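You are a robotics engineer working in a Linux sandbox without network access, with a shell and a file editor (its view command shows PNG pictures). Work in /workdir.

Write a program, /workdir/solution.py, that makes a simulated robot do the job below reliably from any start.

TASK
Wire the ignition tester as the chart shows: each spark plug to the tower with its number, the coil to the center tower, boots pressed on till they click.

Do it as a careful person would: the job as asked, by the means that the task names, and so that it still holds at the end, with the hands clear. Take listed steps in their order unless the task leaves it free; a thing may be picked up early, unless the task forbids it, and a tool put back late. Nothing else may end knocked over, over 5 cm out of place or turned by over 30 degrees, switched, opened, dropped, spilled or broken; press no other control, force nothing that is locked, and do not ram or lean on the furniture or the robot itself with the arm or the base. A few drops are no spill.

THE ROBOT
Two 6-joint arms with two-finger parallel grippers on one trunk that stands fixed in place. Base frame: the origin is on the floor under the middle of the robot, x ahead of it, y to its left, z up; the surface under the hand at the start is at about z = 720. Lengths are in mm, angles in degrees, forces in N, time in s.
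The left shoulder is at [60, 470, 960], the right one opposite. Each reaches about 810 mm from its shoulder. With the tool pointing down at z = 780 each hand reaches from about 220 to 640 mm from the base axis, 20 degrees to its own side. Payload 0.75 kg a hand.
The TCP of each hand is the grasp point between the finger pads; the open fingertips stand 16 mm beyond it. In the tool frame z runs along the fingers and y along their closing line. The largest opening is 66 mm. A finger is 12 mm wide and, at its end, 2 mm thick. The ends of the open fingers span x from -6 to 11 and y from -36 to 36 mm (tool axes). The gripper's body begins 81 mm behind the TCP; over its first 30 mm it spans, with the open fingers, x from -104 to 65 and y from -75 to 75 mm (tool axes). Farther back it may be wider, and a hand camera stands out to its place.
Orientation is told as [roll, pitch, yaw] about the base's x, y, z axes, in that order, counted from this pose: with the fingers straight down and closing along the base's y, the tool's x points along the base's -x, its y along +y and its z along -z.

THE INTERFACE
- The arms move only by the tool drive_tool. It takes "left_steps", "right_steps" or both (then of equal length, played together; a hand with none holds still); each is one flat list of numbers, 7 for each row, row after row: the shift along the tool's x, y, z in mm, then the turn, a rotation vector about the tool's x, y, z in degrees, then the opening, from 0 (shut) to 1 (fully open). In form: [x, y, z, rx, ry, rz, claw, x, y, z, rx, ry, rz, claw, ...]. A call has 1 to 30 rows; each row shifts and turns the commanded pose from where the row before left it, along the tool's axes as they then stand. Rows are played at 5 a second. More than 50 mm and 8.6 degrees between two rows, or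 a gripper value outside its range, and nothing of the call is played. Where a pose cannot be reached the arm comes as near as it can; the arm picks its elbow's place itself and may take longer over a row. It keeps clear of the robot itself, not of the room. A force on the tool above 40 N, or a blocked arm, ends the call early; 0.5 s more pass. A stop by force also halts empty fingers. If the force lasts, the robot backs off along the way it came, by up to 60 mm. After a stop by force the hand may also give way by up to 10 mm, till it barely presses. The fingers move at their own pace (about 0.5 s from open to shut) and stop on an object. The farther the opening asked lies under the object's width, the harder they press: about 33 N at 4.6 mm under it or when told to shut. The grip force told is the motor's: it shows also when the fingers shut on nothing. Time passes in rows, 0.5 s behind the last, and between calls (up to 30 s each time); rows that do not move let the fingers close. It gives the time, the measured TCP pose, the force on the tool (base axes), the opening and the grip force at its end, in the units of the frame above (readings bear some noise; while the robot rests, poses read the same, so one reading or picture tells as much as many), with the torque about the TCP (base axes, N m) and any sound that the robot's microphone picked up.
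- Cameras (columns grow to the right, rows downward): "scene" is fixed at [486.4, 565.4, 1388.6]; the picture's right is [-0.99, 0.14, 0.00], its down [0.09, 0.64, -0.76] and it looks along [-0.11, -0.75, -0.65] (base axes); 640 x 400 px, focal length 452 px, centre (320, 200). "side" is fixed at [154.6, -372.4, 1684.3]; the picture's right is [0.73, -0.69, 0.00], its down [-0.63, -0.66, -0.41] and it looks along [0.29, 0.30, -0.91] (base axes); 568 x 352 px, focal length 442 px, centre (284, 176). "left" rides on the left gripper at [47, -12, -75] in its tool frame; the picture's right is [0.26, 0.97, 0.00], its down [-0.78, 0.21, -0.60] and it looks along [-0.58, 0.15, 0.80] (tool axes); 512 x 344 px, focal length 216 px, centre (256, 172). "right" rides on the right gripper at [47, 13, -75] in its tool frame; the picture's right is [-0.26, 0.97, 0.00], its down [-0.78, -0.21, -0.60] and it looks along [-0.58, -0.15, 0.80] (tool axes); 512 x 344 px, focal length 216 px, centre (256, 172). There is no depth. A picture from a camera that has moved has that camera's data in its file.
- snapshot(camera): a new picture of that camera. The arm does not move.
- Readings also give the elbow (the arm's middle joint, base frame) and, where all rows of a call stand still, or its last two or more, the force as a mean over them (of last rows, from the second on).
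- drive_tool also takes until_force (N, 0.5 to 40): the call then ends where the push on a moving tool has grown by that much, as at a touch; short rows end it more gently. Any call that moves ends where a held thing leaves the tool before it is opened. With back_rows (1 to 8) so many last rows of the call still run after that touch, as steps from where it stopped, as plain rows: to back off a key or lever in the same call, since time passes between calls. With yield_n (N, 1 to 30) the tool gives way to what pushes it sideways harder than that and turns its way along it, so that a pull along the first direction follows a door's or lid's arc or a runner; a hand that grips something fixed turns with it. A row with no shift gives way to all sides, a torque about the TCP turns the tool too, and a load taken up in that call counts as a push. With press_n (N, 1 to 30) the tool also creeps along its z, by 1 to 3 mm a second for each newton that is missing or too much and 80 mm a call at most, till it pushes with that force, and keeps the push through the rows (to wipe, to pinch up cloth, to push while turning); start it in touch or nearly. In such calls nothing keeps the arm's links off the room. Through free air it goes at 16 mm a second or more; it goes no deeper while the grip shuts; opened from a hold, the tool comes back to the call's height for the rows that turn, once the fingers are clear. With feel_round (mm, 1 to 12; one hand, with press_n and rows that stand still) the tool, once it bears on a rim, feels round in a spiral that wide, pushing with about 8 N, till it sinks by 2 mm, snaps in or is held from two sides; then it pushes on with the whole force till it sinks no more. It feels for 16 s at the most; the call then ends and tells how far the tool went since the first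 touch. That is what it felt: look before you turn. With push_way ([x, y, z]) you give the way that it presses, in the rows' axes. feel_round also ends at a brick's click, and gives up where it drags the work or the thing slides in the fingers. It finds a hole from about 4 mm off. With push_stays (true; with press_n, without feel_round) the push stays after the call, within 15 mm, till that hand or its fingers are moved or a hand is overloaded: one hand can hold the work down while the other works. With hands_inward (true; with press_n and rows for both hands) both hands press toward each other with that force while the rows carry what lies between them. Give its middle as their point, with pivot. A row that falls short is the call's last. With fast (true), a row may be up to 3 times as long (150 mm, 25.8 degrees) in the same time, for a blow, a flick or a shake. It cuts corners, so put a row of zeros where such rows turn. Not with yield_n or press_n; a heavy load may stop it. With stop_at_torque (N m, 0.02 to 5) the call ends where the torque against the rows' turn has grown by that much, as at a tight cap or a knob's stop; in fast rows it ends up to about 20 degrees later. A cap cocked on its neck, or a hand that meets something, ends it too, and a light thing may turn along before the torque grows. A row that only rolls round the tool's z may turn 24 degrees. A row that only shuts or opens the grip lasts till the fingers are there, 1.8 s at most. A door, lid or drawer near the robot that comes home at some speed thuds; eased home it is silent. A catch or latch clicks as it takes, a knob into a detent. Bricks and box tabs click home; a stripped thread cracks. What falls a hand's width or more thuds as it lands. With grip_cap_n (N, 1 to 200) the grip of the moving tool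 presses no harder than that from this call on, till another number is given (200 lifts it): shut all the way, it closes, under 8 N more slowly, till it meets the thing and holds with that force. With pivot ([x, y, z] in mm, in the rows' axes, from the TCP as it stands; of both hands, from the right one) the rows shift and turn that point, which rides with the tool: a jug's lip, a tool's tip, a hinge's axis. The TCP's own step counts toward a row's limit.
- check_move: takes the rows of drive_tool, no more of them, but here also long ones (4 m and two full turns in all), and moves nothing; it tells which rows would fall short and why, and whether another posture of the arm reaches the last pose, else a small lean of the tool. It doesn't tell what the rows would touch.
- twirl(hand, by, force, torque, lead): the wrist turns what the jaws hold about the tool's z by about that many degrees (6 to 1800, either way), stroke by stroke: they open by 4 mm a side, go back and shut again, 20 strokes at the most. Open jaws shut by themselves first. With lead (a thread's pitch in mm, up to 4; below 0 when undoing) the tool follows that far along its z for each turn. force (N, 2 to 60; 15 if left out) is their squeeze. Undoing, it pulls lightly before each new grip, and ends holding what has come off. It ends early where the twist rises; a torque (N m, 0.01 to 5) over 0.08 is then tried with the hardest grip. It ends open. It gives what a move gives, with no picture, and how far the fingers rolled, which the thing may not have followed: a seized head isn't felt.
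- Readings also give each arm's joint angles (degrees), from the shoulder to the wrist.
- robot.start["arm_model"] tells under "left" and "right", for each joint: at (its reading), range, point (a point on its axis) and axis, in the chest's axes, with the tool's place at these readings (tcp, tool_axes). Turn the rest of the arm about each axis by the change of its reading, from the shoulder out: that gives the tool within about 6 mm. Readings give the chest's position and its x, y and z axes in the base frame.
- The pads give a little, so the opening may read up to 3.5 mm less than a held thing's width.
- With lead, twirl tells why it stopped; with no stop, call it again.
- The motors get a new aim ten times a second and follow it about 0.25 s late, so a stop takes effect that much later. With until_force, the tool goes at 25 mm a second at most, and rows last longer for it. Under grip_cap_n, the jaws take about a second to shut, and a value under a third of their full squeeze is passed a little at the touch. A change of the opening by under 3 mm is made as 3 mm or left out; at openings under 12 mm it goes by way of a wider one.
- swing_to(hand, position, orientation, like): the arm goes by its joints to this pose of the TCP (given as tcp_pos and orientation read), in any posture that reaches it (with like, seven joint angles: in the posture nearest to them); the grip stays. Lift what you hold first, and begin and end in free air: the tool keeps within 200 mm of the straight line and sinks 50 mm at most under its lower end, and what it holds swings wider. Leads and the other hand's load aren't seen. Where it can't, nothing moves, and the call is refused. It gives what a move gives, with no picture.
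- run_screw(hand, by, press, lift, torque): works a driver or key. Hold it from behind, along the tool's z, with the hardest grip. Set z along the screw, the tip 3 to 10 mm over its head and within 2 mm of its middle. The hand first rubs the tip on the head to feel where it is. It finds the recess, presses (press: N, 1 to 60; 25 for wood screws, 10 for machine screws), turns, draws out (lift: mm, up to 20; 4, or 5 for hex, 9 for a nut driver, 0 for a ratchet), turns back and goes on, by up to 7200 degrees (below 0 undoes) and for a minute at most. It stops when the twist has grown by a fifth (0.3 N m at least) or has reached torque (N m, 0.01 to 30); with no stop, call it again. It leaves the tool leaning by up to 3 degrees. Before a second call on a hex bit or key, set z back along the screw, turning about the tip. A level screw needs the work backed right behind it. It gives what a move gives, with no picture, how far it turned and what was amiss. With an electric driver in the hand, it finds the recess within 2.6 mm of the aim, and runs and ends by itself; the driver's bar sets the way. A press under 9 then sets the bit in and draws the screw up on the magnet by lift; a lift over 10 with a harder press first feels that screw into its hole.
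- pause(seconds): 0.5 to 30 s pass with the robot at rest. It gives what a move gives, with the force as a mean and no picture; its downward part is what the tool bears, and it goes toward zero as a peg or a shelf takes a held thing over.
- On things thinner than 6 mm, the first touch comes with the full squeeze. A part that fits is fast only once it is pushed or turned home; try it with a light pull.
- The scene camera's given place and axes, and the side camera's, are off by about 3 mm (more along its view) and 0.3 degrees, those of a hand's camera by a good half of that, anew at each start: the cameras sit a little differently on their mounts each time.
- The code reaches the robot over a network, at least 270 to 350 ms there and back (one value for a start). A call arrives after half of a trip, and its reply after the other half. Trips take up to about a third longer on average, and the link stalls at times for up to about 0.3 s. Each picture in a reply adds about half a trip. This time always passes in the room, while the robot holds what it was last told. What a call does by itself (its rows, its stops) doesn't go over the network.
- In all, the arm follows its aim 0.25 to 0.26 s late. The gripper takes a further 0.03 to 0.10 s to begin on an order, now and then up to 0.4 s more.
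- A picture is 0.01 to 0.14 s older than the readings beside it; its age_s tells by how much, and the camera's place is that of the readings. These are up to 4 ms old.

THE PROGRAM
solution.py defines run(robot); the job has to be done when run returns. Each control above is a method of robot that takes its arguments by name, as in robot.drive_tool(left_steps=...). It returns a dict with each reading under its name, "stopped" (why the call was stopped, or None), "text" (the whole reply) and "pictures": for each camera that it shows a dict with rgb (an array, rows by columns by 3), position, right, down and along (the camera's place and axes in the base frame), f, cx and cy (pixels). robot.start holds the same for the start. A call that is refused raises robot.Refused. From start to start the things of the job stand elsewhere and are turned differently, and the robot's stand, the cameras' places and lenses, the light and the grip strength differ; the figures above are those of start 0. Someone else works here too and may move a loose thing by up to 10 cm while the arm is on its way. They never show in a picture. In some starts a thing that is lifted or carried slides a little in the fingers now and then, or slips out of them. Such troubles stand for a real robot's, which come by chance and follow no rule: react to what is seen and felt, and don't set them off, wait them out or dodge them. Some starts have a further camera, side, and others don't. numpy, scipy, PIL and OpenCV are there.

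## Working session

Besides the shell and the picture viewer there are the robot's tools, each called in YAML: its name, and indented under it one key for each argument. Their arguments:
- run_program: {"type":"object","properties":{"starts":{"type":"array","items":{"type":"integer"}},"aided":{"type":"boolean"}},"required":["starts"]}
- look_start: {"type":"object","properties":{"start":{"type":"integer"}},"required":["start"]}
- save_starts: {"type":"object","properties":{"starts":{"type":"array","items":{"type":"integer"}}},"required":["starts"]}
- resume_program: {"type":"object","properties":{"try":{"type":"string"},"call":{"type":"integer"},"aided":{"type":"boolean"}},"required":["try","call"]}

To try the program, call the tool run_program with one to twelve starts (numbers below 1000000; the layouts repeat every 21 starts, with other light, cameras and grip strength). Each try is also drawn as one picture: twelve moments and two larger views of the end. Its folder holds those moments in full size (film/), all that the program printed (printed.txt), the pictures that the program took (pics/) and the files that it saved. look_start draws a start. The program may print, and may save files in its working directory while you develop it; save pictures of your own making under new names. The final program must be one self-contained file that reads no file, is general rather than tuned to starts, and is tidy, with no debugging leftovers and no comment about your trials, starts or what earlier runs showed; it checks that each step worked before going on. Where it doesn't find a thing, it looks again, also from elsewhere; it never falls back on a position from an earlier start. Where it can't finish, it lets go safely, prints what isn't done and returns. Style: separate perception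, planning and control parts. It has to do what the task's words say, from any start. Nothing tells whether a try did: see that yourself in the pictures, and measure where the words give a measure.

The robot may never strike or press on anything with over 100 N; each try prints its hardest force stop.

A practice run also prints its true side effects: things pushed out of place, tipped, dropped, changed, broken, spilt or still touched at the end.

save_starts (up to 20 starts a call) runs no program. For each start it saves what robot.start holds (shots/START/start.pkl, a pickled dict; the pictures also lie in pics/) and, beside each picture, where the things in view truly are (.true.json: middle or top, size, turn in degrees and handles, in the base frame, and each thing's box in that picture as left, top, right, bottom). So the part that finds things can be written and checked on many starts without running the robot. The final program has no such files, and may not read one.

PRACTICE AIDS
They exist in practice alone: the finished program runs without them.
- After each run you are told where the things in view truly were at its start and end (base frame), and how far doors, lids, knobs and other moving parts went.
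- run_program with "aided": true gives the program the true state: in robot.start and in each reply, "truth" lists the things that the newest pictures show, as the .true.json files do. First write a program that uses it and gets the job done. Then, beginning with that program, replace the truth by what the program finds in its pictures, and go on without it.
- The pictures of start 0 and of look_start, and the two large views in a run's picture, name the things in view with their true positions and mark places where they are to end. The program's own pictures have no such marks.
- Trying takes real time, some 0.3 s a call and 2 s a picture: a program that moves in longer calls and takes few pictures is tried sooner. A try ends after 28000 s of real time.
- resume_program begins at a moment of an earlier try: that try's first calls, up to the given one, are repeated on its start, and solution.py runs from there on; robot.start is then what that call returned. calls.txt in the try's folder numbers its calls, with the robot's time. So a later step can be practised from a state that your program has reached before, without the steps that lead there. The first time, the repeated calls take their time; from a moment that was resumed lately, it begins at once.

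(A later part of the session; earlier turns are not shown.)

```bash
cd /workdir && cat src/a_geom.py src/b_shapes.py src/c_models.py
```

```text
import numpy as np
import cv2
from scipy import ndimage
from scipy.optimize import least_squares
from scipy.spatial.transform import Rotation

# ----------------------------------------------------------------------------
# Geometry. Poses are 4 x 4 matrices, lengths are in mm, angles in degrees.
# ----------------------------------------------------------------------------

EX, EY, EZ = np.eye(3)
TOOL_DOWN = np.diag([-1.0, 1.0, -1.0])


def unit(v):
    v = np.asarray(v, float)
    return v / (np.linalg.norm(v, axis=-1, keepdims=True) + 1e-12)


def norm(v):
    return np.linalg.norm(v, axis=-1)


def turn(vector):
    """Rotation matrix of a rotation vector."""
    return cv2.Rodrigues(np.radians(np.asarray(vector, float)))[0]


def turn_vector(matrix):
    return Rotation.from_matrix(matrix).as_rotvec(degrees=True)


def angle_between(a, b):
    return np.degrees(np.arccos(np.clip(np.sum(unit(a) * unit(b), -1), -1, 1)))


def wrap(angle):
    return (angle + 180.0) % 360.0 - 180.0


def bearing(angle):
    return np.array([np.cos(np.radians(angle)), np.sin(np.radians(angle)), 0.0])


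def pose(rotation=np.eye(3), position=(0, 0, 0)):
    result = np.eye(4)
    result[:3, :3], result[:3, 3] = rotation, position
    return result


def invert(frame):
    return pose(frame[:3, :3].T, -frame[:3, :3].T @ frame[:3, 3])


def apply(frame, points):
    return np.asarray(points, float) @ frame[:3, :3].T + frame[:3, 3]


def shifted(frame, shift):
    return pose(frame[:3, :3], frame[:3, 3] + shift)


def nudged(frame, step):
    """The frame shifted by step[:3] and turned about its origin by step[3:], in the outer axes."""
    return pose(turn(step[3:]) @ frame[:3, :3], frame[:3, 3] + step[:3])


def difference(start, end):
    """The step for which nudged(start, step) is end."""
    return np.r_[end[:3, 3] - start[:3, 3], turn_vector(end[:3, :3] @ start[:3, :3].T)]
from a_geom import *  # DEV


class Part:
    """A convex solid between two rings of corners, with the look of its surface."""

    def __init__(self, low, high, look):
        self.look, self.sides = look, len(low)
        self.corners = np.vstack([low, high]).astype(float)
        low, high = self.corners[:self.sides], self.corners[self.sides:]
        i = np.arange(self.sides)
        j, n = np.roll(i, -1), self.sides
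        normals = unit(np.vstack([np.cross(high[j] - low[i], high[i] - low[j]),
                                  np.cross(low[n // 3] - low[0], low[2 * n // 3] - low[0]),
                                  np.cross(high[n // 3] - high[0], high[2 * n // 3] - high[0])]))
        anchors = np.vstack([low, low[0], high[0]])
        self.normals = normals * np.sign(np.sum((anchors - self.corners.mean(0)) * normals, 1))[:, None]
        self.offsets = (self.corners @ self.normals.T).max(0)
        self.edges = np.r_[np.c_[i, j], np.c_[i + n, j + n], np.c_[j, j + n]]
        self.faces = np.r_[np.c_[i, 0 * i + n], np.c_[i, 0 * i + n + 1], np.c_[i, j]]
        self.sharp = np.sum(self.normals[self.faces[:, 0]] * self.normals[self.faces[:, 1]], 1) < 0.3

    def placed(self, frame, look=None):
        corners = apply(frame, self.corners)
        return Part(corners[:self.sides], corners[self.sides:], look or self.look)

    def depth_along(self, eye, rays):
        """Where the rays from the eye enter the solid; infinite where they miss it."""
        slope = rays @ self.normals.T
        t = (self.offsets - self.normals @ eye) / np.where(np.abs(slope) < 1e-9, 1e-9, slope)
        enter = np.where(slope < 0, t, 0.0).max(1)
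        return np.where(enter < np.where(slope >= 0, t, np.inf).min(1), enter, np.inf)

    def distance(self, points):
        """Distance from the solid; a little too small beside its edges, negative inside."""
        return (points @ self.normals.T - self.offsets).max(-1)


def box(xs, ys, zs, look):
    ring = np.array([[xs[0], ys[0]], [xs[1], ys[0]], [xs[1], ys[1]], [xs[0], ys[1]]])
    return Part(np.c_[ring, [zs[0]] * 4], np.c_[ring, [zs[1]] * 4], look)


def lathe(centre, profile, look, sides=20):
    """The solids of a profile of (height, radius) pairs turned about an upright axis."""
    angles = np.arange(sides) * 2 * np.pi / sides
    circle = np.c_[np.cos(angles), np.sin(angles)] * 2 / (1 + np.cos(np.pi / sides))
    rings = [np.c_[np.add(centre, circle * radius), [height] * sides] for height, radius in profile]
    return [Part(a, b, look) for a, b in zip(rings, rings[1:]) if a[0, 2] != b[0, 2]]
from b_shapes import *  # DEV

# The bench frame has its origin on the table under the middle of the distributor cap,
# x toward the chart, y toward the coil and z up.

FIRING_ORDER = "15426378"
TOWER_TIP, PLUG_TIP = 136.0, 83.0
POST_TIPS = {"tower " + name: np.r_[-44 * bearing(45 * k)[:2], TOWER_TIP] for k, name in enumerate(FIRING_ORDER)}
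POST_TIPS["center tower"] = np.array([0.0, 0.0, TOWER_TIP])
POST_TIPS.update({f"plug {k + 1}": np.array([0.0, -129.5 - 50 * k, PLUG_TIP]) for k in range(4)})
COIL_MOUTH = np.array([0.0, 150.0, 119.0])
PLATE_TOP = 6.0

BOOT_LENGTH, BOOT_RADIUS, CABLE_RADIUS = 52.0, 9.0, 4.0
BOOT_PROFILE = [(0, BOOT_RADIUS), (37, BOOT_RADIUS), (BOOT_LENGTH, 5.0)]


def boot_frame(mouth, way):
    """The frame of a boot: its origin is the middle of its mouth, and its z runs back toward the cable."""
    z = -unit(way)
    x = unit(np.cross(EX if abs(z[0]) < 0.9 else EY, z))
    return pose(np.stack([x, np.cross(z, x), z], 1), mouth)


def boot_parts(frame=np.eye(4), look="dark"):
    return [part.placed(frame) for part in lathe((0, 0), BOOT_PROFILE, look)]


def tester_parts():
    parts = [box((-55, 69.5), (-334, 205), (0, PLATE_TOP), "plate"),
             box((-30, 15), (-306, -102), (PLATE_TOP, 40.6), "block")]
    parts += lathe((0, 0), [(68.8, 58.8), (103, 56.2), (108, 50.4)], "red", 40)
    parts += lathe((0, 0), [(PLATE_TOP, 30), (62, 45), (62, 58), (68.8, 58)], "screen")
    parts += lathe(COIL_MOUTH[:2], [(PLATE_TOP, 27), (110.6, 27)], "coil", 24)
    for name, (x, y, z) in POST_TIPS.items():
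        if "plug" in name:
            parts.append(box((-30.3, -30), (y - 11, y + 11), (12, 36.3), "label"))
            parts += lathe((x, y), [(40.6, 8.4), (49, 8.4), (49, 7.4), (55, 7.4)], "steel", 12)
            parts += lathe((x, y), [(55, 5.5), (62.5, 5.5), (62.5, 5), (75.3, 5), (77.3, 3.8)], "china", 12)
        else:
            parts += lathe((x, y), [(108, 8.4), (115, 7.4), (115, 4.9), (130, 4.9)], "red", 12)
        parts += lathe((x, y), [(z - 6, 3.25), (z - 1.2, 3.25), (z, 2)], "steel", 12)
    return parts + boot_parts(boot_frame(COIL_MOUTH, -EZ))


def finger_parts(opening, look="screen"):
    """The two fingers in the tool frame."""
    parts = []
    for side in (-1, 1):
        place = lambda ring: np.array(ring, float) * [1, side, 1] + [0, side * opening / 2, 0]
        parts.append(Part(place([[9, 0, 17.5], [9, 2.5, 17.5], [2, 2.5, 12.5], [2, 0, 12.5]]),
                          place([[24.5, 3, -52], [24.5, 36, -52], [-22, 36, -62], [-22, 0, -62]]), look))
        knuckle = [[26 + 7 * np.cos(a), 0, -53 + 7 * np.sin(a)] for a in np.arange(10) * np.pi / 5]
        parts.append(Part(place(np.add(knuckle, [0, 4, 0])), place(np.add(knuckle, [0, 37, 0])), look))
        parts.append(Part(place([[26, 3, -55], [26, 39, -55], [-22, 39, -58], [-22, 0, -58]]),
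                          place([[12, 0, -73], [12, 39, -73], [-22, 39, -73], [-22, 0, -73]]), look))
    return parts
```

```bash
cd /workdir && cat src/d_vision.py src/k_arm.py src/l_calib.py dev.py
```

```text
from b_shapes import *  # DEV
import copy  # DEV


class Picture:
    """One picture with its pinhole model. A camera pose has the axes right, down, along."""

    def __init__(self, data):
        self.rgb = np.asarray(data["rgb"], np.float32)
        self.height, self.width = self.rgb.shape[:2]
        self.focal, self.centre = data["f"], np.array([data["cx"], data["cy"]]) - 0.5
        axes = np.array([data["right"], data["down"], data["along"]]).T
        self.told = pose(Rotation.from_matrix(axes).as_matrix(), data["position"])
        self.camera = self.told
        smooth = cv2.GaussianBlur(self.rgb, (0, 0), 0.6)
        red, green, blue = np.moveaxis(np.log(smooth + 8), 2, 0)
        ramp = lambda value, low, high: np.clip((value - low) / (high - low), 0, 1)
        self.light = (red + green + blue) / 3
        self.red = ramp(red - green, 0.42, 0.80)
        self.yellow = ramp(green - blue, 0.78, 1.08) * ramp(red - green, 0.52, 0.42)
        self.blue = ramp(blue - red, 0.25, 0.60)
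        self.smooth = smooth
        self.tones = np.dstack([self.light, 1.5 * (red - green), 1.5 * (green - blue)])

    def project(self, points, camera):
        local = (np.asarray(points, float) - camera[:3, 3]) @ camera[:3, :3]
        return local[..., :2] / np.maximum(local[..., 2:], 1e-3) * self.focal + self.centre

    def rays(self, pixels, camera):
        flat = (np.asarray(pixels, float) - self.centre) / self.focal
        return unit(np.concatenate([flat, np.ones(flat.shape[:-1] + (1,))], -1) @ camera[:3, :3].T)

    def shows(self, points, camera, border=3):
        pixels = self.project(points, camera)
        ahead = (np.asarray(points, float) - camera[:3, 3]) @ camera[:3, 2] > 15
        return ahead & np.all((pixels > border) & (pixels < [self.width - 1 - border, self.height - 1 - border]), -1)

    @staticmethod
    def read(image, pixels):
        pixels = np.asarray(pixels, np.float32)
        if not pixels.size:
            return np.zeros(pixels.shape[:-1] + image.shape[2:], np.float32)
        grid = pixels.reshape(len(pixels), -1, 2)
        values = cv2.remap(image, grid[..., 0], grid[..., 1], cv2.INTER_LINEAR, borderMode=cv2.BORDER_REPLICATE)
        return values.reshape(pixels.shape[:-1] + image.shape[2:])


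def first_hits(parts, picture, camera, pixels):
    """For each pixel the index of the nearest part (-1 for none) and its distance."""
    rays, eye = picture.rays(pixels, camera), camera[:3, 3]
    index, depth = np.full(len(pixels), -1), np.full(len(pixels), np.inf)
    for k, part in enumerate(parts):
        corners = picture.project(part.corners, camera)
        near = np.flatnonzero(np.all((pixels >= corners.min(0)) & (pixels <= corners.max(0)), 1))
        if len(near):
            t = part.depth_along(eye, rays[near])
            nearer = t < depth[near]
            index[near[nearer]], depth[near[nearer]] = k, t[nearer]
    return index, depth


class Outline:
    """Points on the visible edges of some parts, with their outward directions in the picture."""

    def __init__(self, parts, screens, picture, camera, spacing=3.0):
        eye, found = camera[:3, 3], []
        for k, part in enumerate(parts):
            front = (part.normals @ eye > part.offsets)[part.faces]
            rim = front[:, 0] != front[:, 1]
            chosen = np.flatnonzero(rim | (front[:, 0] & part.sharp))
            found.append(np.c_[part.corners[part.edges[chosen]].reshape(-1, 6), [k] * len(chosen), rim[chosen], chosen])
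        found = np.vstack(found)
        a, b = found[:, :3], found[:, 3:6]
        length = norm(np.cross(b - a, unit((a + b) / 2 - eye))) / norm((a + b) / 2 - eye) * picture.focal
        total = np.cumsum(length)
        marks = np.arange(spacing / 2, total[-1], spacing)
        edge = np.searchsorted(total, marks)
        share = 1 - (total[edge] - marks) / length[edge]
        points = a[edge] + (b - a)[edge] * share[:, None]
        seen = picture.shows(points, camera)
        edge, points, share = edge[seen], points[seen], share[seen]
        owner, rim = found[edge, 6].astype(int), found[edge, 7] > 0
        pixels = picture.project(points, camera)
        along = unit(picture.project(points + unit(b - a)[edge] * 0.2, camera) - pixels)
        normals = np.c_[along[:, 1], -along[:, 0]]
        middles = picture.project(np.array([part.corners.mean(0) for part in parts]), camera)
        normals *= np.sign(np.sum((pixels - middles[owner]) * normals, 1))[:, None]
        everything = list(parts) + list(screens)
        hits, depths = first_hits(everything, picture, camera, np.r_[pixels - 0.3 * normals, pixels + 2 * normals])
        looks = np.array([part.look for part in everything] + ["none"])
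        count, distance = len(pixels), norm(points - eye)
        inner, outer = looks[hits[:count]], looks[hits[count:]]
        step = depths[count:] - distance
        keep = (hits[:count] == owner) & (inner != "screen") & (outer != "screen") & (step > -3)
        keep &= (inner != outer) | (rim & (step > 8) & (inner != "dark")) | (~rim & (inner == "block"))
        self.points, self.normals = points[keep], normals[keep]
        self.inner, self.outer = inner[keep], outer[keep]
        self.debug = np.c_[owner, found[edge, 8], share][keep]  # DEV

    def thinned(self, most):
        few, every = copy.copy(self), int(np.ceil(len(self.points) / most))
        few.points, few.normals = self.points[::every], self.normals[::every]
        few.inner, few.outer = self.inner[::every], self.outer[::every]
        return few

    def contrast(self, picture, pixels, blur=1):
        """How much each of the pixels (points x places x 2) looks like its point's edge: 0 to 1."""
        tones = picture.tones if blur == 1 else cv2.GaussianBlur(picture.tones, (0, 0), 0.6 * blur)
        n = self.normals[:, None] * blur
        t = n[..., ::-1] * [1, -1]
        inside, outside = pixels - 0.8 * n, pixels + 0.8 * n
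        across = picture.read(tones, outside) - picture.read(tones, inside)
        along = picture.read(tones, pixels + 0.8 * t) - picture.read(tones, pixels - 0.8 * t)
        strength = np.maximum(norm(across) - 1.5 * norm(along), 0)
        score = strength / (strength + 0.15)
        red_in, red_out = (picture.read(picture.red, pixels + side * (1 + 1 / blur) * n) for side in (-1, 1))
        is_red, on_red = (self.inner == "red")[:, None], (self.outer == "red")[:, None]
        score *= np.where(is_red, 0.15 + 0.85 * red_in, 1 - 0.7 * red_in)
        score *= np.where(on_red, 0.15 + 0.85 * red_out, 1 - 0.5 * red_out)
        score *= np.where((self.inner == "dark")[:, None] & (across[..., 0] < 0), 0.1, 1)
        return score

    def match(self, picture, pixels, reach):
        """For each point the offset along its normal of the likeliest edge, and that edge's contrast."""
        steps = np.arange(-reach - 1.25, reach + 1.3, 0.5)
        n = self.normals[:, None]
        line = pixels[:, None] + steps[None, :, None] * n
        profile = sum(picture.read(picture.smooth, line + side * n[..., ::-1] * [1, -1]) for side in (-0.8, 0, 0.8))
        slope = norm(profile[:, 3:] - profile[:, :-3])
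        a, b, c = slope[:, :-2], slope[:, 1:-1], slope[:, 2:]
        offsets = (steps[2:-3] + 0.25) + np.clip(0.25 * (a - c) / np.minimum(a - 2 * b + c, -1e-6), -0.3, 0.3)
        score = self.contrast(picture, pixels[:, None] + offsets[..., None] * n) * ((b >= a) & (b >= c))
        best = (score * np.exp(-0.5 * (offsets / (0.7 * reach)) ** 2)).argmax(1)
        rows = np.arange(len(best))
        return offsets[rows, best], np.where(score[rows, best] > 0.12, score[rows, best], 0)


class Fit:
    """Aligns the outline of some parts with a picture.

    view(x) is the camera's pose among the parts for the unknowns x, each of which is expected to lie
    within about -1 to 1. Blinds are parts fixed to the camera that hide what is behind them.
    """

    EDGE_NOISE = 1.5

    def __init__(self, picture, parts, view, unknowns, blinds=(), tries=8):
        self.picture, self.parts, self.view, self.blinds = picture, parts, view, blinds
        self.x = np.zeros(unknowns)
        self.information = np.zeros((unknowns, unknowns))
        self.quality, self.count = 0.0, 0
        outline = self._outline(self.x)
        if len(outline.points) >= 12:
            guesses = [self._refine(outline, x, (6, 4, 2.5)) for x in self._search(outline, tries)]
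            self.x = max(guesses, key=lambda x: self._merit(outline, x))
            for reach in (4, 2):
                outline = self._outline(self.x)
                if len(outline.points) >= 12:
                    self.x = self._refine(outline, self.x, (reach, 2))
                    offsets, scores = outline.match(picture, picture.project(outline.points, view(self.x)), 2)
                    agree = (scores > 0.2) & (np.abs(offsets) < 1)
                    self.quality, self.count = agree.mean(), agree.sum()
        self.outline, self.camera = outline, view(self.x)

    def _outline(self, x):
        camera = self.view(x)
        return Outline(self.parts, [part.placed(camera) for part in self.blinds], self.picture, camera)

    def _linearise(self, points, x):
        pixels = self.picture.project(points, self.view(x))
        slopes = [self.picture.project(points, self.view(x + 0.01 * e)) - pixels for e in np.eye(len(x))]
        return pixels, np.stack(slopes, 2) / 0.01

    def _search(self, outline, tries):
        """Starting values: the best of many draws, judged on a blurred picture."""
        few = outline.thinned(160)
        pixels, slopes = self._linearise(few.points, self.x)
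        metric = np.einsum("pik,pil->kl", slopes, slopes) / len(pixels)
        wander = np.sqrt(np.trace(metric))
        if wander < 1.5:
            return [self.x]
        random = np.random.default_rng(0)
        draws = random.normal(size=(int(np.clip(wander ** 2 * 12, 200, 3000)), len(self.x))) * 1.3
        for blur, scatter in ((3, 0.35), (2, 0.15), (1.5, 0)):
            contrast = few.contrast(self.picture, pixels[:, None] + np.einsum("pik,dk->pdi", slopes, draws), blur)
            merit = contrast.mean(0) - 0.003 * np.sum(draws ** 2, 1)
            best = []
            while len(best) < (tries if scatter == 0 else 3 * tries) and merit.max() > -np.inf:
                best.append(draws[merit.argmax()])
                apart = draws - best[-1]
                merit[np.einsum("dk,kl,dl->d", apart, metric, apart) < (1.2 * blur) ** 2] = -np.inf
            draws = np.vstack([best] + [x + scatter * random.normal(size=(40, len(x))) for x in best])
        return [self.x] + best

    def _refine(self, outline, x, reaches):
        for reach in reaches:
            pixels, slopes = self._linearise(outline.points, x)
            offsets, scores = outline.match(self.picture, pixels, reach)
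            rows, step = np.einsum("pi,pik->pk", outline.normals, slopes), np.zeros(len(x))
            for _ in range(5):
                weights = scores / (1 + ((offsets - rows @ step) / (0.35 * reach)) ** 2) ** 2 / self.EDGE_NOISE ** 2
                self.information = rows.T @ (rows * weights[:, None])
                step = np.linalg.solve(self.information + np.eye(len(x)), rows.T @ (weights * offsets) - x)
            x = x + step
        return x

    def _merit(self, outline, x):
        offsets, scores = outline.match(self.picture, self.picture.project(outline.points, self.view(x)), 2)
        return np.mean(scores * np.exp(-0.5 * offsets ** 2)) - 0.003 * x @ x
from a_geom import *  # DEV


class ArmModel:
    """Closed-form kinematics of one arm: waist, shoulder, elbow and a spherical wrist."""

    REAL_JOINTS = [0, 1, 3, 4, 5, 6]

    def __init__(self, start, side):
        model = start["arm_model"][side]
        points = np.array(model["point"]) + start["chest position"]
        tcp = np.array(model["tcp"]) + start["chest position"]
        self.mirror = np.array([1.0] * 6 if model["axis"][0][2] > 0 else [-1.0, 1, 1, -1, 1, -1])
        self.limits = np.array(model["range"])[self.REAL_JOINTS]
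        self.shoulder = points[1]
        self.upper = norm(points[3] - points[1])
        self.fore = norm(points[5] - points[3])
        self.wrist_in_tool = np.array(model["tool_axes"]) @ (points[5] - tcp)
        self.crank = angle_between(points[3] - points[1], EZ) - model["at"][1]

    def chain(self, joints):
        """Tool pose, and a point and the axis of each joint."""
        q = joints * self.mirror
        waist = turn(EZ * q[0])
        elbow = self.shoulder + waist @ turn(EY * (q[1] + self.crank)) @ EZ * self.upper
        fore = waist @ turn(EY * (q[1] + q[2] - 90))
        wrist = elbow + fore[:, 0] * self.fore
        rolled = fore @ turn(EX * q[3])
        hand = rolled @ turn(EY * q[4]) @ turn(EX * q[5])
        axes = np.stack([-hand[:, 2], hand[:, 1], hand[:, 0]], 1)
        points = np.array([self.shoulder, self.shoulder, elbow, wrist, wrist, wrist])
        spins = np.array([EZ, waist[:, 1], waist[:, 1], fore[:, 0], rolled[:, 1], hand[:, 0]])
        return pose(axes, wrist - axes @ self.wrist_in_tool), points, spins * self.mirror[:, None]

    def forward(self, joints):
        return self.chain(joints)[0]

    def jacobian(self, joints):
        """Tool step (mm, degrees; base axes) for a degree of each joint."""
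        tool, points, spins = self.chain(joints)
        return np.vstack([np.radians(np.cross(spins, tool[:3, 3] - points)).T, spins.T])

    def inverse(self, tool, margin=0.0):
        """The postures (two at most) that reach the pose and keep a margin to the joints' ends."""
        reach = apply(tool, self.wrist_in_tool) - self.shoulder
        span = norm(reach)
        if not abs(self.upper - self.fore) + 1 < span < self.upper + self.fore - 0.2:
            return []
        inner = lambda a, b, c: np.degrees(np.arccos((a * a + b * b - c * c) / (2 * a * b)))
        waist = np.degrees(np.arctan2(reach[1], reach[0]))
        shoulder = angle_between(reach, EZ) - inner(self.upper, span, self.fore) - self.crank
        elbow = 180 - inner(self.upper, self.fore, span) + self.crank
        fore = turn(EZ * waist) @ turn(EY * (shoulder + elbow - 90))
        hand = fore.T @ np.stack([tool[:3, 2], tool[:3, 1], -tool[:3, 0]], 1)
        bend = np.degrees(np.arccos(np.clip(hand[0, 0], -1, 1)))
        roll = np.degrees(np.arctan2(hand[1, 0], -hand[2, 0]))
        spin = np.degrees(np.arctan2(hand[0, 1], hand[0, 2]))
        found = [np.array([waist, shoulder, elbow, wrap(roll + flip), sign * bend, wrap(spin + flip)]) * self.mirror
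                 for flip, sign in ((0, 1), (180, -1))]
        return [q for q in found if self.room(q) >= margin]

    def room(self, joints):
        return min((joints - self.limits[:, 0]).min(), (self.limits[:, 1] - joints).min())

    def nearest(self, tool, like, margin=0.0):
        return min(self.inverse(tool, margin), key=lambda q: np.abs(q - like).max(), default=None)

    def gravity_share(self, joints):
        """The weight's torque on each joint, as a share of the most that it gets."""
        tool, points, spins = self.chain(joints)
        centres = [(points[1] + points[2]) / 2, (points[2] + points[3]) / 2, apply(tool, [0, 0, -110])]
        torques = sum(-np.cross(spins, centre - points)[:, 2] * (np.arange(6) <= last)
                      for centre, last in zip(centres, (1, 2, 5)))
        return torques / [1, 900, 500, 90, 90, 1]
from k_arm import *  # DEV
from c_models import *  # DEV
from d_vision import *  # DEV


class Calibration:
    """Where a hand truly is on the bench, learnt by a Kalman filter from its camera's views of the tester.

    The unknowns are the arm's place, each joint's offset, sag and gain, and the camera's seat.
    """

    SPREAD = np.r_[4, 4, 3, 0.3, 0.3, 0.6, 1.2, 1.0, 1.0, 3.0, 2.5, 3.0, 0.02, 0.2, 0.2, 0.4, 0.4, 0.02,
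                   [0.004] * 6, 1.2, 1.2, 1.2, 0.15, 0.15, 0.15]
    SCATTER = np.array([0.4, 0.4, 0.4, 0.15, 0.15, 0.15])
    MIDDLE = np.array([30.0, 30, 90, 0, 50, 50])

    def __init__(self, model, base, mount):
        self.model, self.base, self.told_mount = model, base, mount
        self.x, self.covariance = np.zeros(len(self.SPREAD)), np.diag(self.SPREAD ** 2)
        self.views = 0

    def offsets(self, joints, x):
        return x[6:12] + x[12:18] * self.model.gravity_share(joints) + x[18:24] * (joints - self.MIDDLE)

    def origin(self, x=None):
        """The robot's base frame on the bench."""
        return nudged(np.eye(4), (self.x if x is None else x)[:6]) @ self.base

    def mount(self, x=None):
        return nudged(self.told_mount, (self.x if x is None else x)[24:])

    def tool(self, joints, x=None):
        x = self.x if x is None else x
        return self.origin(x) @ self.model.forward(joints + self.offsets(joints, x))

    def postures(self, tool, margin=3.0):
        """The joint readings at which the tool truly has this pose."""
        found = [q - self.offsets(q, self.x) for q in self.model.inverse(invert(self.origin()) @ tool, -8)]
        return [q for q in found if self.model.room(q) >= margin]

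    def posture(self, tool, like, margin=3.0):
        return min(self.postures(tool, margin), key=lambda q: np.abs(q - like).max(), default=None)

    def observe(self, picture, joints, parts, blinds):
        """Place the picture's camera on the bench, and learn from it if the tester is seen well."""
        tool, mount = self.tool(joints), self.mount()
        moved = lambda x: self.tool(joints, x) @ self.mount(x) @ invert(mount)
        slopes = np.stack([difference(tool, moved(self.x + step)) / step.sum()
                           for step in np.diag(self.SPREAD * 0.01)], 1)
        prior = slopes @ self.covariance @ slopes.T + np.diag(self.SCATTER ** 2)
        root = np.linalg.cholesky(prior)
        fit = Fit(picture, parts, lambda x: nudged(tool, root @ x) @ mount, 6,
                  [part.placed(invert(mount)) for part in blinds])
        picture.camera, picture.fit = tool @ mount, fit
        picture.placed = fit.quality > 0.42 and fit.count >= (25 if self.views >= 3 else 120) and fit.x @ fit.x < 40
        if picture.placed:
            gain = self.covariance @ slopes.T @ np.linalg.inv(prior)
            posterior = root @ np.linalg.inv(np.eye(6) + fit.information) @ root.T
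            self.x = self.x + gain @ root @ fit.x
            self.covariance += np.diag((0.01 * self.SPREAD) ** 2) - gain @ (prior - posterior) @ gain.T
            self.views += 1
            picture.camera = fit.camera
        return picture.placed
import json,glob,pickle,numpy as np,cv2
from mont import mont
def loadpic(f):
    j=json.load(open(f.replace('.png','.json')))
    j['rgb']=cv2.imread(f)[:,:,::-1].copy(); return j
def truth(s):
    T={}
    for f in glob.glob(f'shots/{s}/pics/*.true.json'):
        for t in json.load(open(f))['things']: T[(t['name'],tuple(t['centre']))]=t
    return list(T.values())
def coil(s):
    t=[t for t in truth(s) if t['name']=='lead boot' and t['centre'][2]>850][0]
    return np.array(t['centre'][:2]),np.radians(t['yaw']+90)
def proj(p,X):
    R=np.array([p['right'],p['down'],p['along']]);q=(np.asarray(X,float)-p['position'])@R.T
    return q[...,:2]/q[...,2:]*p['f']+[p['cx'],p['cy']]
```

```bash
cd /workdir && ls runs/005_start3 runs/005_start3/pics runs/005_start3/film && cut -c1-400 runs/005_start3/printed.txt && cut -c1-200 runs/005_start3/calls.txt | head -80; cat mont.py zoom.py
```

```text
runs/005_start3:
calls.txt
film
film.png
log.pkl
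pics
printed.txt
solution.py

runs/005_start3/film:
00_0s.png
01_6s.png
02_19s.png
03_25s.png
04_30s.png
05_30s.png
06_40s.png
07_46s.png
08_51s.png
09_57s.png
10_64s.png
11_65s.png

runs/005_start3/pics:
000_left.json
000_left.png
000_right.json
000_right.png
000_scene.json
000_scene.png
000_side.json
000_side.png
003_right.json
003_right.png
006_right.json
006_right.png
008_right.json
008_right.png
011_right.json
011_right.png
014_right.json
014_right.png
016_right.json
016_right.png
022_right.json
022_right.png
024_right.json
024_right.png
026_scene.json
026_scene.png
028_right.json
028_right.png
032_right.json
032_right.png
033_scene.json
033_scene.png
036_right.json
036_right.png
037_side.json
037_side.png
042_right.json
042_right.png
047_right.json
047_right.png
051_right.json
051_right.png
056_right.json
056_right.png
060_right.json
060_right.png
061_scene.json
061_scene.png
062_side.json
062_side.png
  look cal True q0.71 349 [ 4.3 -3.4  0.8 -0.7 -0.  -2. ]
  look cal True q0.60 483 [-1.6  2.2  0.7 -0.1  0.   0.1]
  look cal True q0.54 382 [-1.8  1.6 -0.6 -0.   0.1  0.7]
  look cal True q0.64 354 [-1.1 -0.1  0.1  0.   0.3 -0. ]
  look above True q0.67 71 [ 0.1  0.1  0.1 -0.  -0.  -0. ]
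  look near True q0.85 29 [-0.   0.4 -0.4  0.  -0.   0. ]
   ! 27.1 ['stops so far: 1, the hardest at 48 N', 'stopped in row 2 (right hand): the force on the tool passed its limit at 48 N (the readings are from after the stop); the commanded pose is now the measured one']
  settle 2 [-0.2 -1.4 -5.5  0.7 -0.6 -1. ]
[-0.3  0.4  1.2]
  look at False q0.91 21 [-0.  0.  0. -0.  0. -0.]
   ! 29.5 ['stops so far: 1, the hardest at 48 N']
grip 16.2 30.8
  look shut False q0.92 23 [-0.  0.  0. -0.  0.  0.]
   ! 32.1 ['stops so far: 1, the hardest at 48 N']
   ! 37.4 ['stops so far: 1, the hardest at 48 N']
   ! 38.8 ['stops so far: 1, the hardest at 48 N']
  look stand True q0.63 110 [ 0.1  0.3  0.2 -0.1 -0.1  0.1]
   ! 41.2 ['stops so far: 1, the hardest at 48 N']
   ! 42.5 ['stops so far: 1, the hardest at 48 N']
  settle 1 [-0.1 -0.6  0.  -0.  -0.  -0. ]
  look hover True q0.69 57 [-0.1 -0.1 -0.1  0.   0.   0. ]
boot ([3.5, -280.1, 115.0], -166.0, 6) expected [   1.   -279.12  116.85] 16.2
q [ 32.7  25.6 117.5  80.  -32.5 -50.5]
   ! 44.7 ['stops so far: 1, the hardest at 48 N']
0 [ 0.3  0.6  4.3  0.2  0.  -0. ] F [-5.5 -3.   5.1] T [0.07, 0.11, -0.02] ([4.5, -280.1, 112.0], -166.0, 6)
   ! 45.9 ['stops so far: 1, the hardest at 48 N']
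1 [ 0.6  0.8  1.5  0.3 -0.   0. ] F [-4.4 -2.8  5.5] T [0.18, 0.22, 0.11] ([4.5, -279.1, 109.0], -166.0, 6)
   ! 47.1 ['stops so far: 1, the hardest at 48 N']
2 [ 1.4  1.2  1.4  0.  -0.5  0.3] F [-9.5 -4.6 12.1] T [0.06, 0.41, 0.07] ([5.5, -279.2, 109.0], -166.0, 6)
   ! 48.7 ['stops so far: 1, the hardest at 48 N']
3 [ 2.4  1.5  1.3 -0.  -0.9  0.3] F [-13.9  -5.3  13.3] T [-0.23, 0.09, -0.15] ([6.5, -279.2, 109.0], -166.0, 5)
   ! 49.9 ['stops so far: 1, the hardest at 48 N']
4 [ 5.   1.4  0.1  0.3 -1.4  0.2] F [-9.7 -4.9 16.1] T [0.06, 0.35, 0.06] ([9.5, -279.2, 108.0], -166.0, 0)
   ! 51.2 ['stops so far: 1, the hardest at 48 N']
5 [ 5.7  1.6 -0.2  0.2 -1.7  0.3] F [-9.8 -6.3 18.1] T [0.03, 0.37, 0.09] ([10.5, -279.2, 108.0], -166.0, 2)
   ! 52.9 ['stops so far: 1, the hardest at 48 N']
6 [ 8.1  1.7 -1.8  0.2 -2.2  0.3] F [-9.6 -5.4 20.9] T [-0.03, 0.35, 0.07] ([12.5, -279.3, 107.0], -165.0, 7)
   ! 54.1 ['stops so far: 1, the hardest at 48 N']
7 [10.6  1.3 -2.9  0.3 -2.6  0.2] F [-6.7 -5.3 21.5] T [-0.02, 0.31, 0.09] ([15.5, -279.3, 106.0], -164.0, 13)
   ! 55.3 ['stops so far: 1, the hardest at 48 N']
8 [11.9  1.1 -4.2  0.5 -3.   0.1] F [-5.6 -5.8 22.7] T [0.02, 0.33, 0.05] ([17.5, -279.4, 105.0], -164.0, 17)
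   ! 56.9 ['stops so far: 1, the hardest at 48 N']
9 [14.5  0.8 -6.6  0.8 -3.3 -0. ] F [-2.4 -3.7 21.8] T [0.04, 0.27, 0.07] ([20.5, -280.4, 103.0], -163.0, 24)
   ! 58.1 ['stops so far: 1, the hardest at 48 N']
10 [16.2 -0.2 -9.3  0.9 -3.6 -0.2] F [ 1.6 -3.1 19.9] T [0.09, 0.19, 0.02] ([23.5, -280.5, 100.0], -161.0, 32)
   ! 59.4 ['stops so far: 1, the hardest at 48 N']
11 [ 17.8  -0.5 -13.1   1.1  -3.7  -0.5] F [ 4.6 -2.1 18.3] T [0.08, 0.14, -0.04] ([26.5, -281.5, 96.0], -158.0, 42)
   ! 61.7 ['stops so far: 1, the hardest at 48 N']
   ! 62.9 ['stops so far: 1, the hardest at 48 N']
  look after True q0.61 144 [-0.7 -0.4 -0.4 -0.   0.1 -0.1]
[([-193.4, 188.4, 9.0], 1.0, 90), ([-197.2, -259.6, 9.0], 1.0, 90), ([-148.5, 178.6, 9.0], 1.0, 90), ([-148.3, -269.5, 9.0], 1.0, 90), ([-70.7, -6.8, 15.0], -134.0, 91), ([159.7, -384.9, 9.0], 18.0, 92), ([-76.6, 175.3, 9.0], 2.0, 90), ([-74.4, -272.8, 9.0], 1.0, 90), ([-0.0, 150.0, 145.0], -89.0, 0), ([-114.4, 245.0, 9.0], -90.0, 92)]
1 1.9 s drive_tool
2 3.3 s drive_tool
3 3.6 s snapshot
4 6.3 s drive_tool
5 6.6 s snapshot
6 10.3 s drive_tool
7 10.6 s snapshot
8 13.3 s drive_tool
9 13.6 s snapshot
10 18.8 s drive_tool
11 19.1 s snapshot
12 21.0 s drive_tool
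13 21.3 s snapshot
14 23.5 s drive_tool
15 24.7 s drive_tool
16 25.9 s drive_tool
17 27.1 s drive_tool
18 27.4 s snapshot
19 29.5 s drive_tool
20 29.8 s snapshot
21 30.3 s snapshot
22 32.1 s drive_tool
23 32.4 s snapshot
24 37.4 s drive_tool
25 38.8 s drive_tool
26 39.1 s snapshot
27 39.7 s snapshot
28 41.2 s drive_tool
29 42.5 s drive_tool
30 42.8 s snapshot
31 43.3 s snapshot
32 44.7 s drive_tool
33 45.9 s drive_tool
34 47.1 s drive_tool
35 47.4 s snapshot
36 48.7 s drive_tool
37 49.9 s drive_tool
38 51.2 s drive_tool
39 51.5 s snapshot
40 52.9 s drive_tool
41 54.1 s drive_tool
42 55.3 s drive_tool
43 55.6 s snapshot
44 56.9 s drive_tool
45 58.1 s drive_tool
46 59.4 s drive_tool
47 59.7 s snapshot
48 61.7 s drive_tool
49 62.9 s drive_tool
50 63.3 s snapshot
51 63.8 s snapshot
52 64.3 s snapshot
import sys,cv2,numpy as np
def mont(files,cols,out,scale=1,crop=None,label=True):
    ims=[]
    for f in files:
        im=cv2.imread(f) if isinstance(f,str) else f
        if im is None: continue
        if crop: im=im[crop[1]:crop[3],crop[0]:crop[2]]
        if scale!=1: im=cv2.resize(im,None,fx=scale,fy=scale,interpolation=cv2.INTER_CUBIC if scale>1 else cv2.INTER_AREA)
        im=im.copy()
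        if label and isinstance(f,str): cv2.putText(im,f[-34:],(3,12),0,0.4,(0,255,255),1)
        ims.append(im)
    h=max(i.shape[0] for i in ims);w=max(i.shape[1] for i in ims)
    rows=(len(ims)+cols-1)//cols
    M=np.zeros((rows*h,cols*w,3),np.uint8)
    for k,i in enumerate(ims): M[k//cols*h:k//cols*h+i.shape[0],k%cols*w:k%cols*w+i.shape[1]]=i
    cv2.imwrite(out,M)
if __name__=='__main__':
    mont(sys.argv[4:],int(sys.argv[2]),sys.argv[1],float(sys.argv[3]))
import cv2,sys,numpy as np
from mont import mont
def zoom(f,x0,y0,x1,y1,s,gain=1.0,rot=False):
    im=cv2.imread(f) if isinstance(f,str) else f
    im=im[y0:y1,x0:x1]
    im=cv2.resize(im,None,fx=s,fy=s,interpolation=cv2.INTER_CUBIC)
    im=(255*(im/255.)**(1/gain)).astype(np.uint8)
    for x in range((x0//20+1)*20,x1,20): cv2.line(im,(int((x-x0)*s),0),(int((x-x0)*s),8),(0,255,255)); cv2.putText(im,str(x),(int((x-x0)*s)-12,20),0,.4,(0,255,255))
    for y in range((y0//20+1)*20,y1,20): cv2.line(im,(0,int((y-y0)*s)),(8,int((y-y0)*s)),(0,255,255)); cv2.putText(im,str(y),(10,int((y-y0)*s)+4),0,.4,(0,255,255))
    return im
```

```bash
cd /workdir && export OMP_NUM_THREADS=1 OPENBLAS_NUM_THREADS=1 && P=runs/005_start3/pics && python mont.py v/m.png 3 1.2 $P/014_right.png $P/016_right.png $P/022_right.png $P/024_right.png $P/028_right.png $P/032_right.png $P/036_right.png $P/047_right.png $P/056_right.png
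```

```text
(no output)
```

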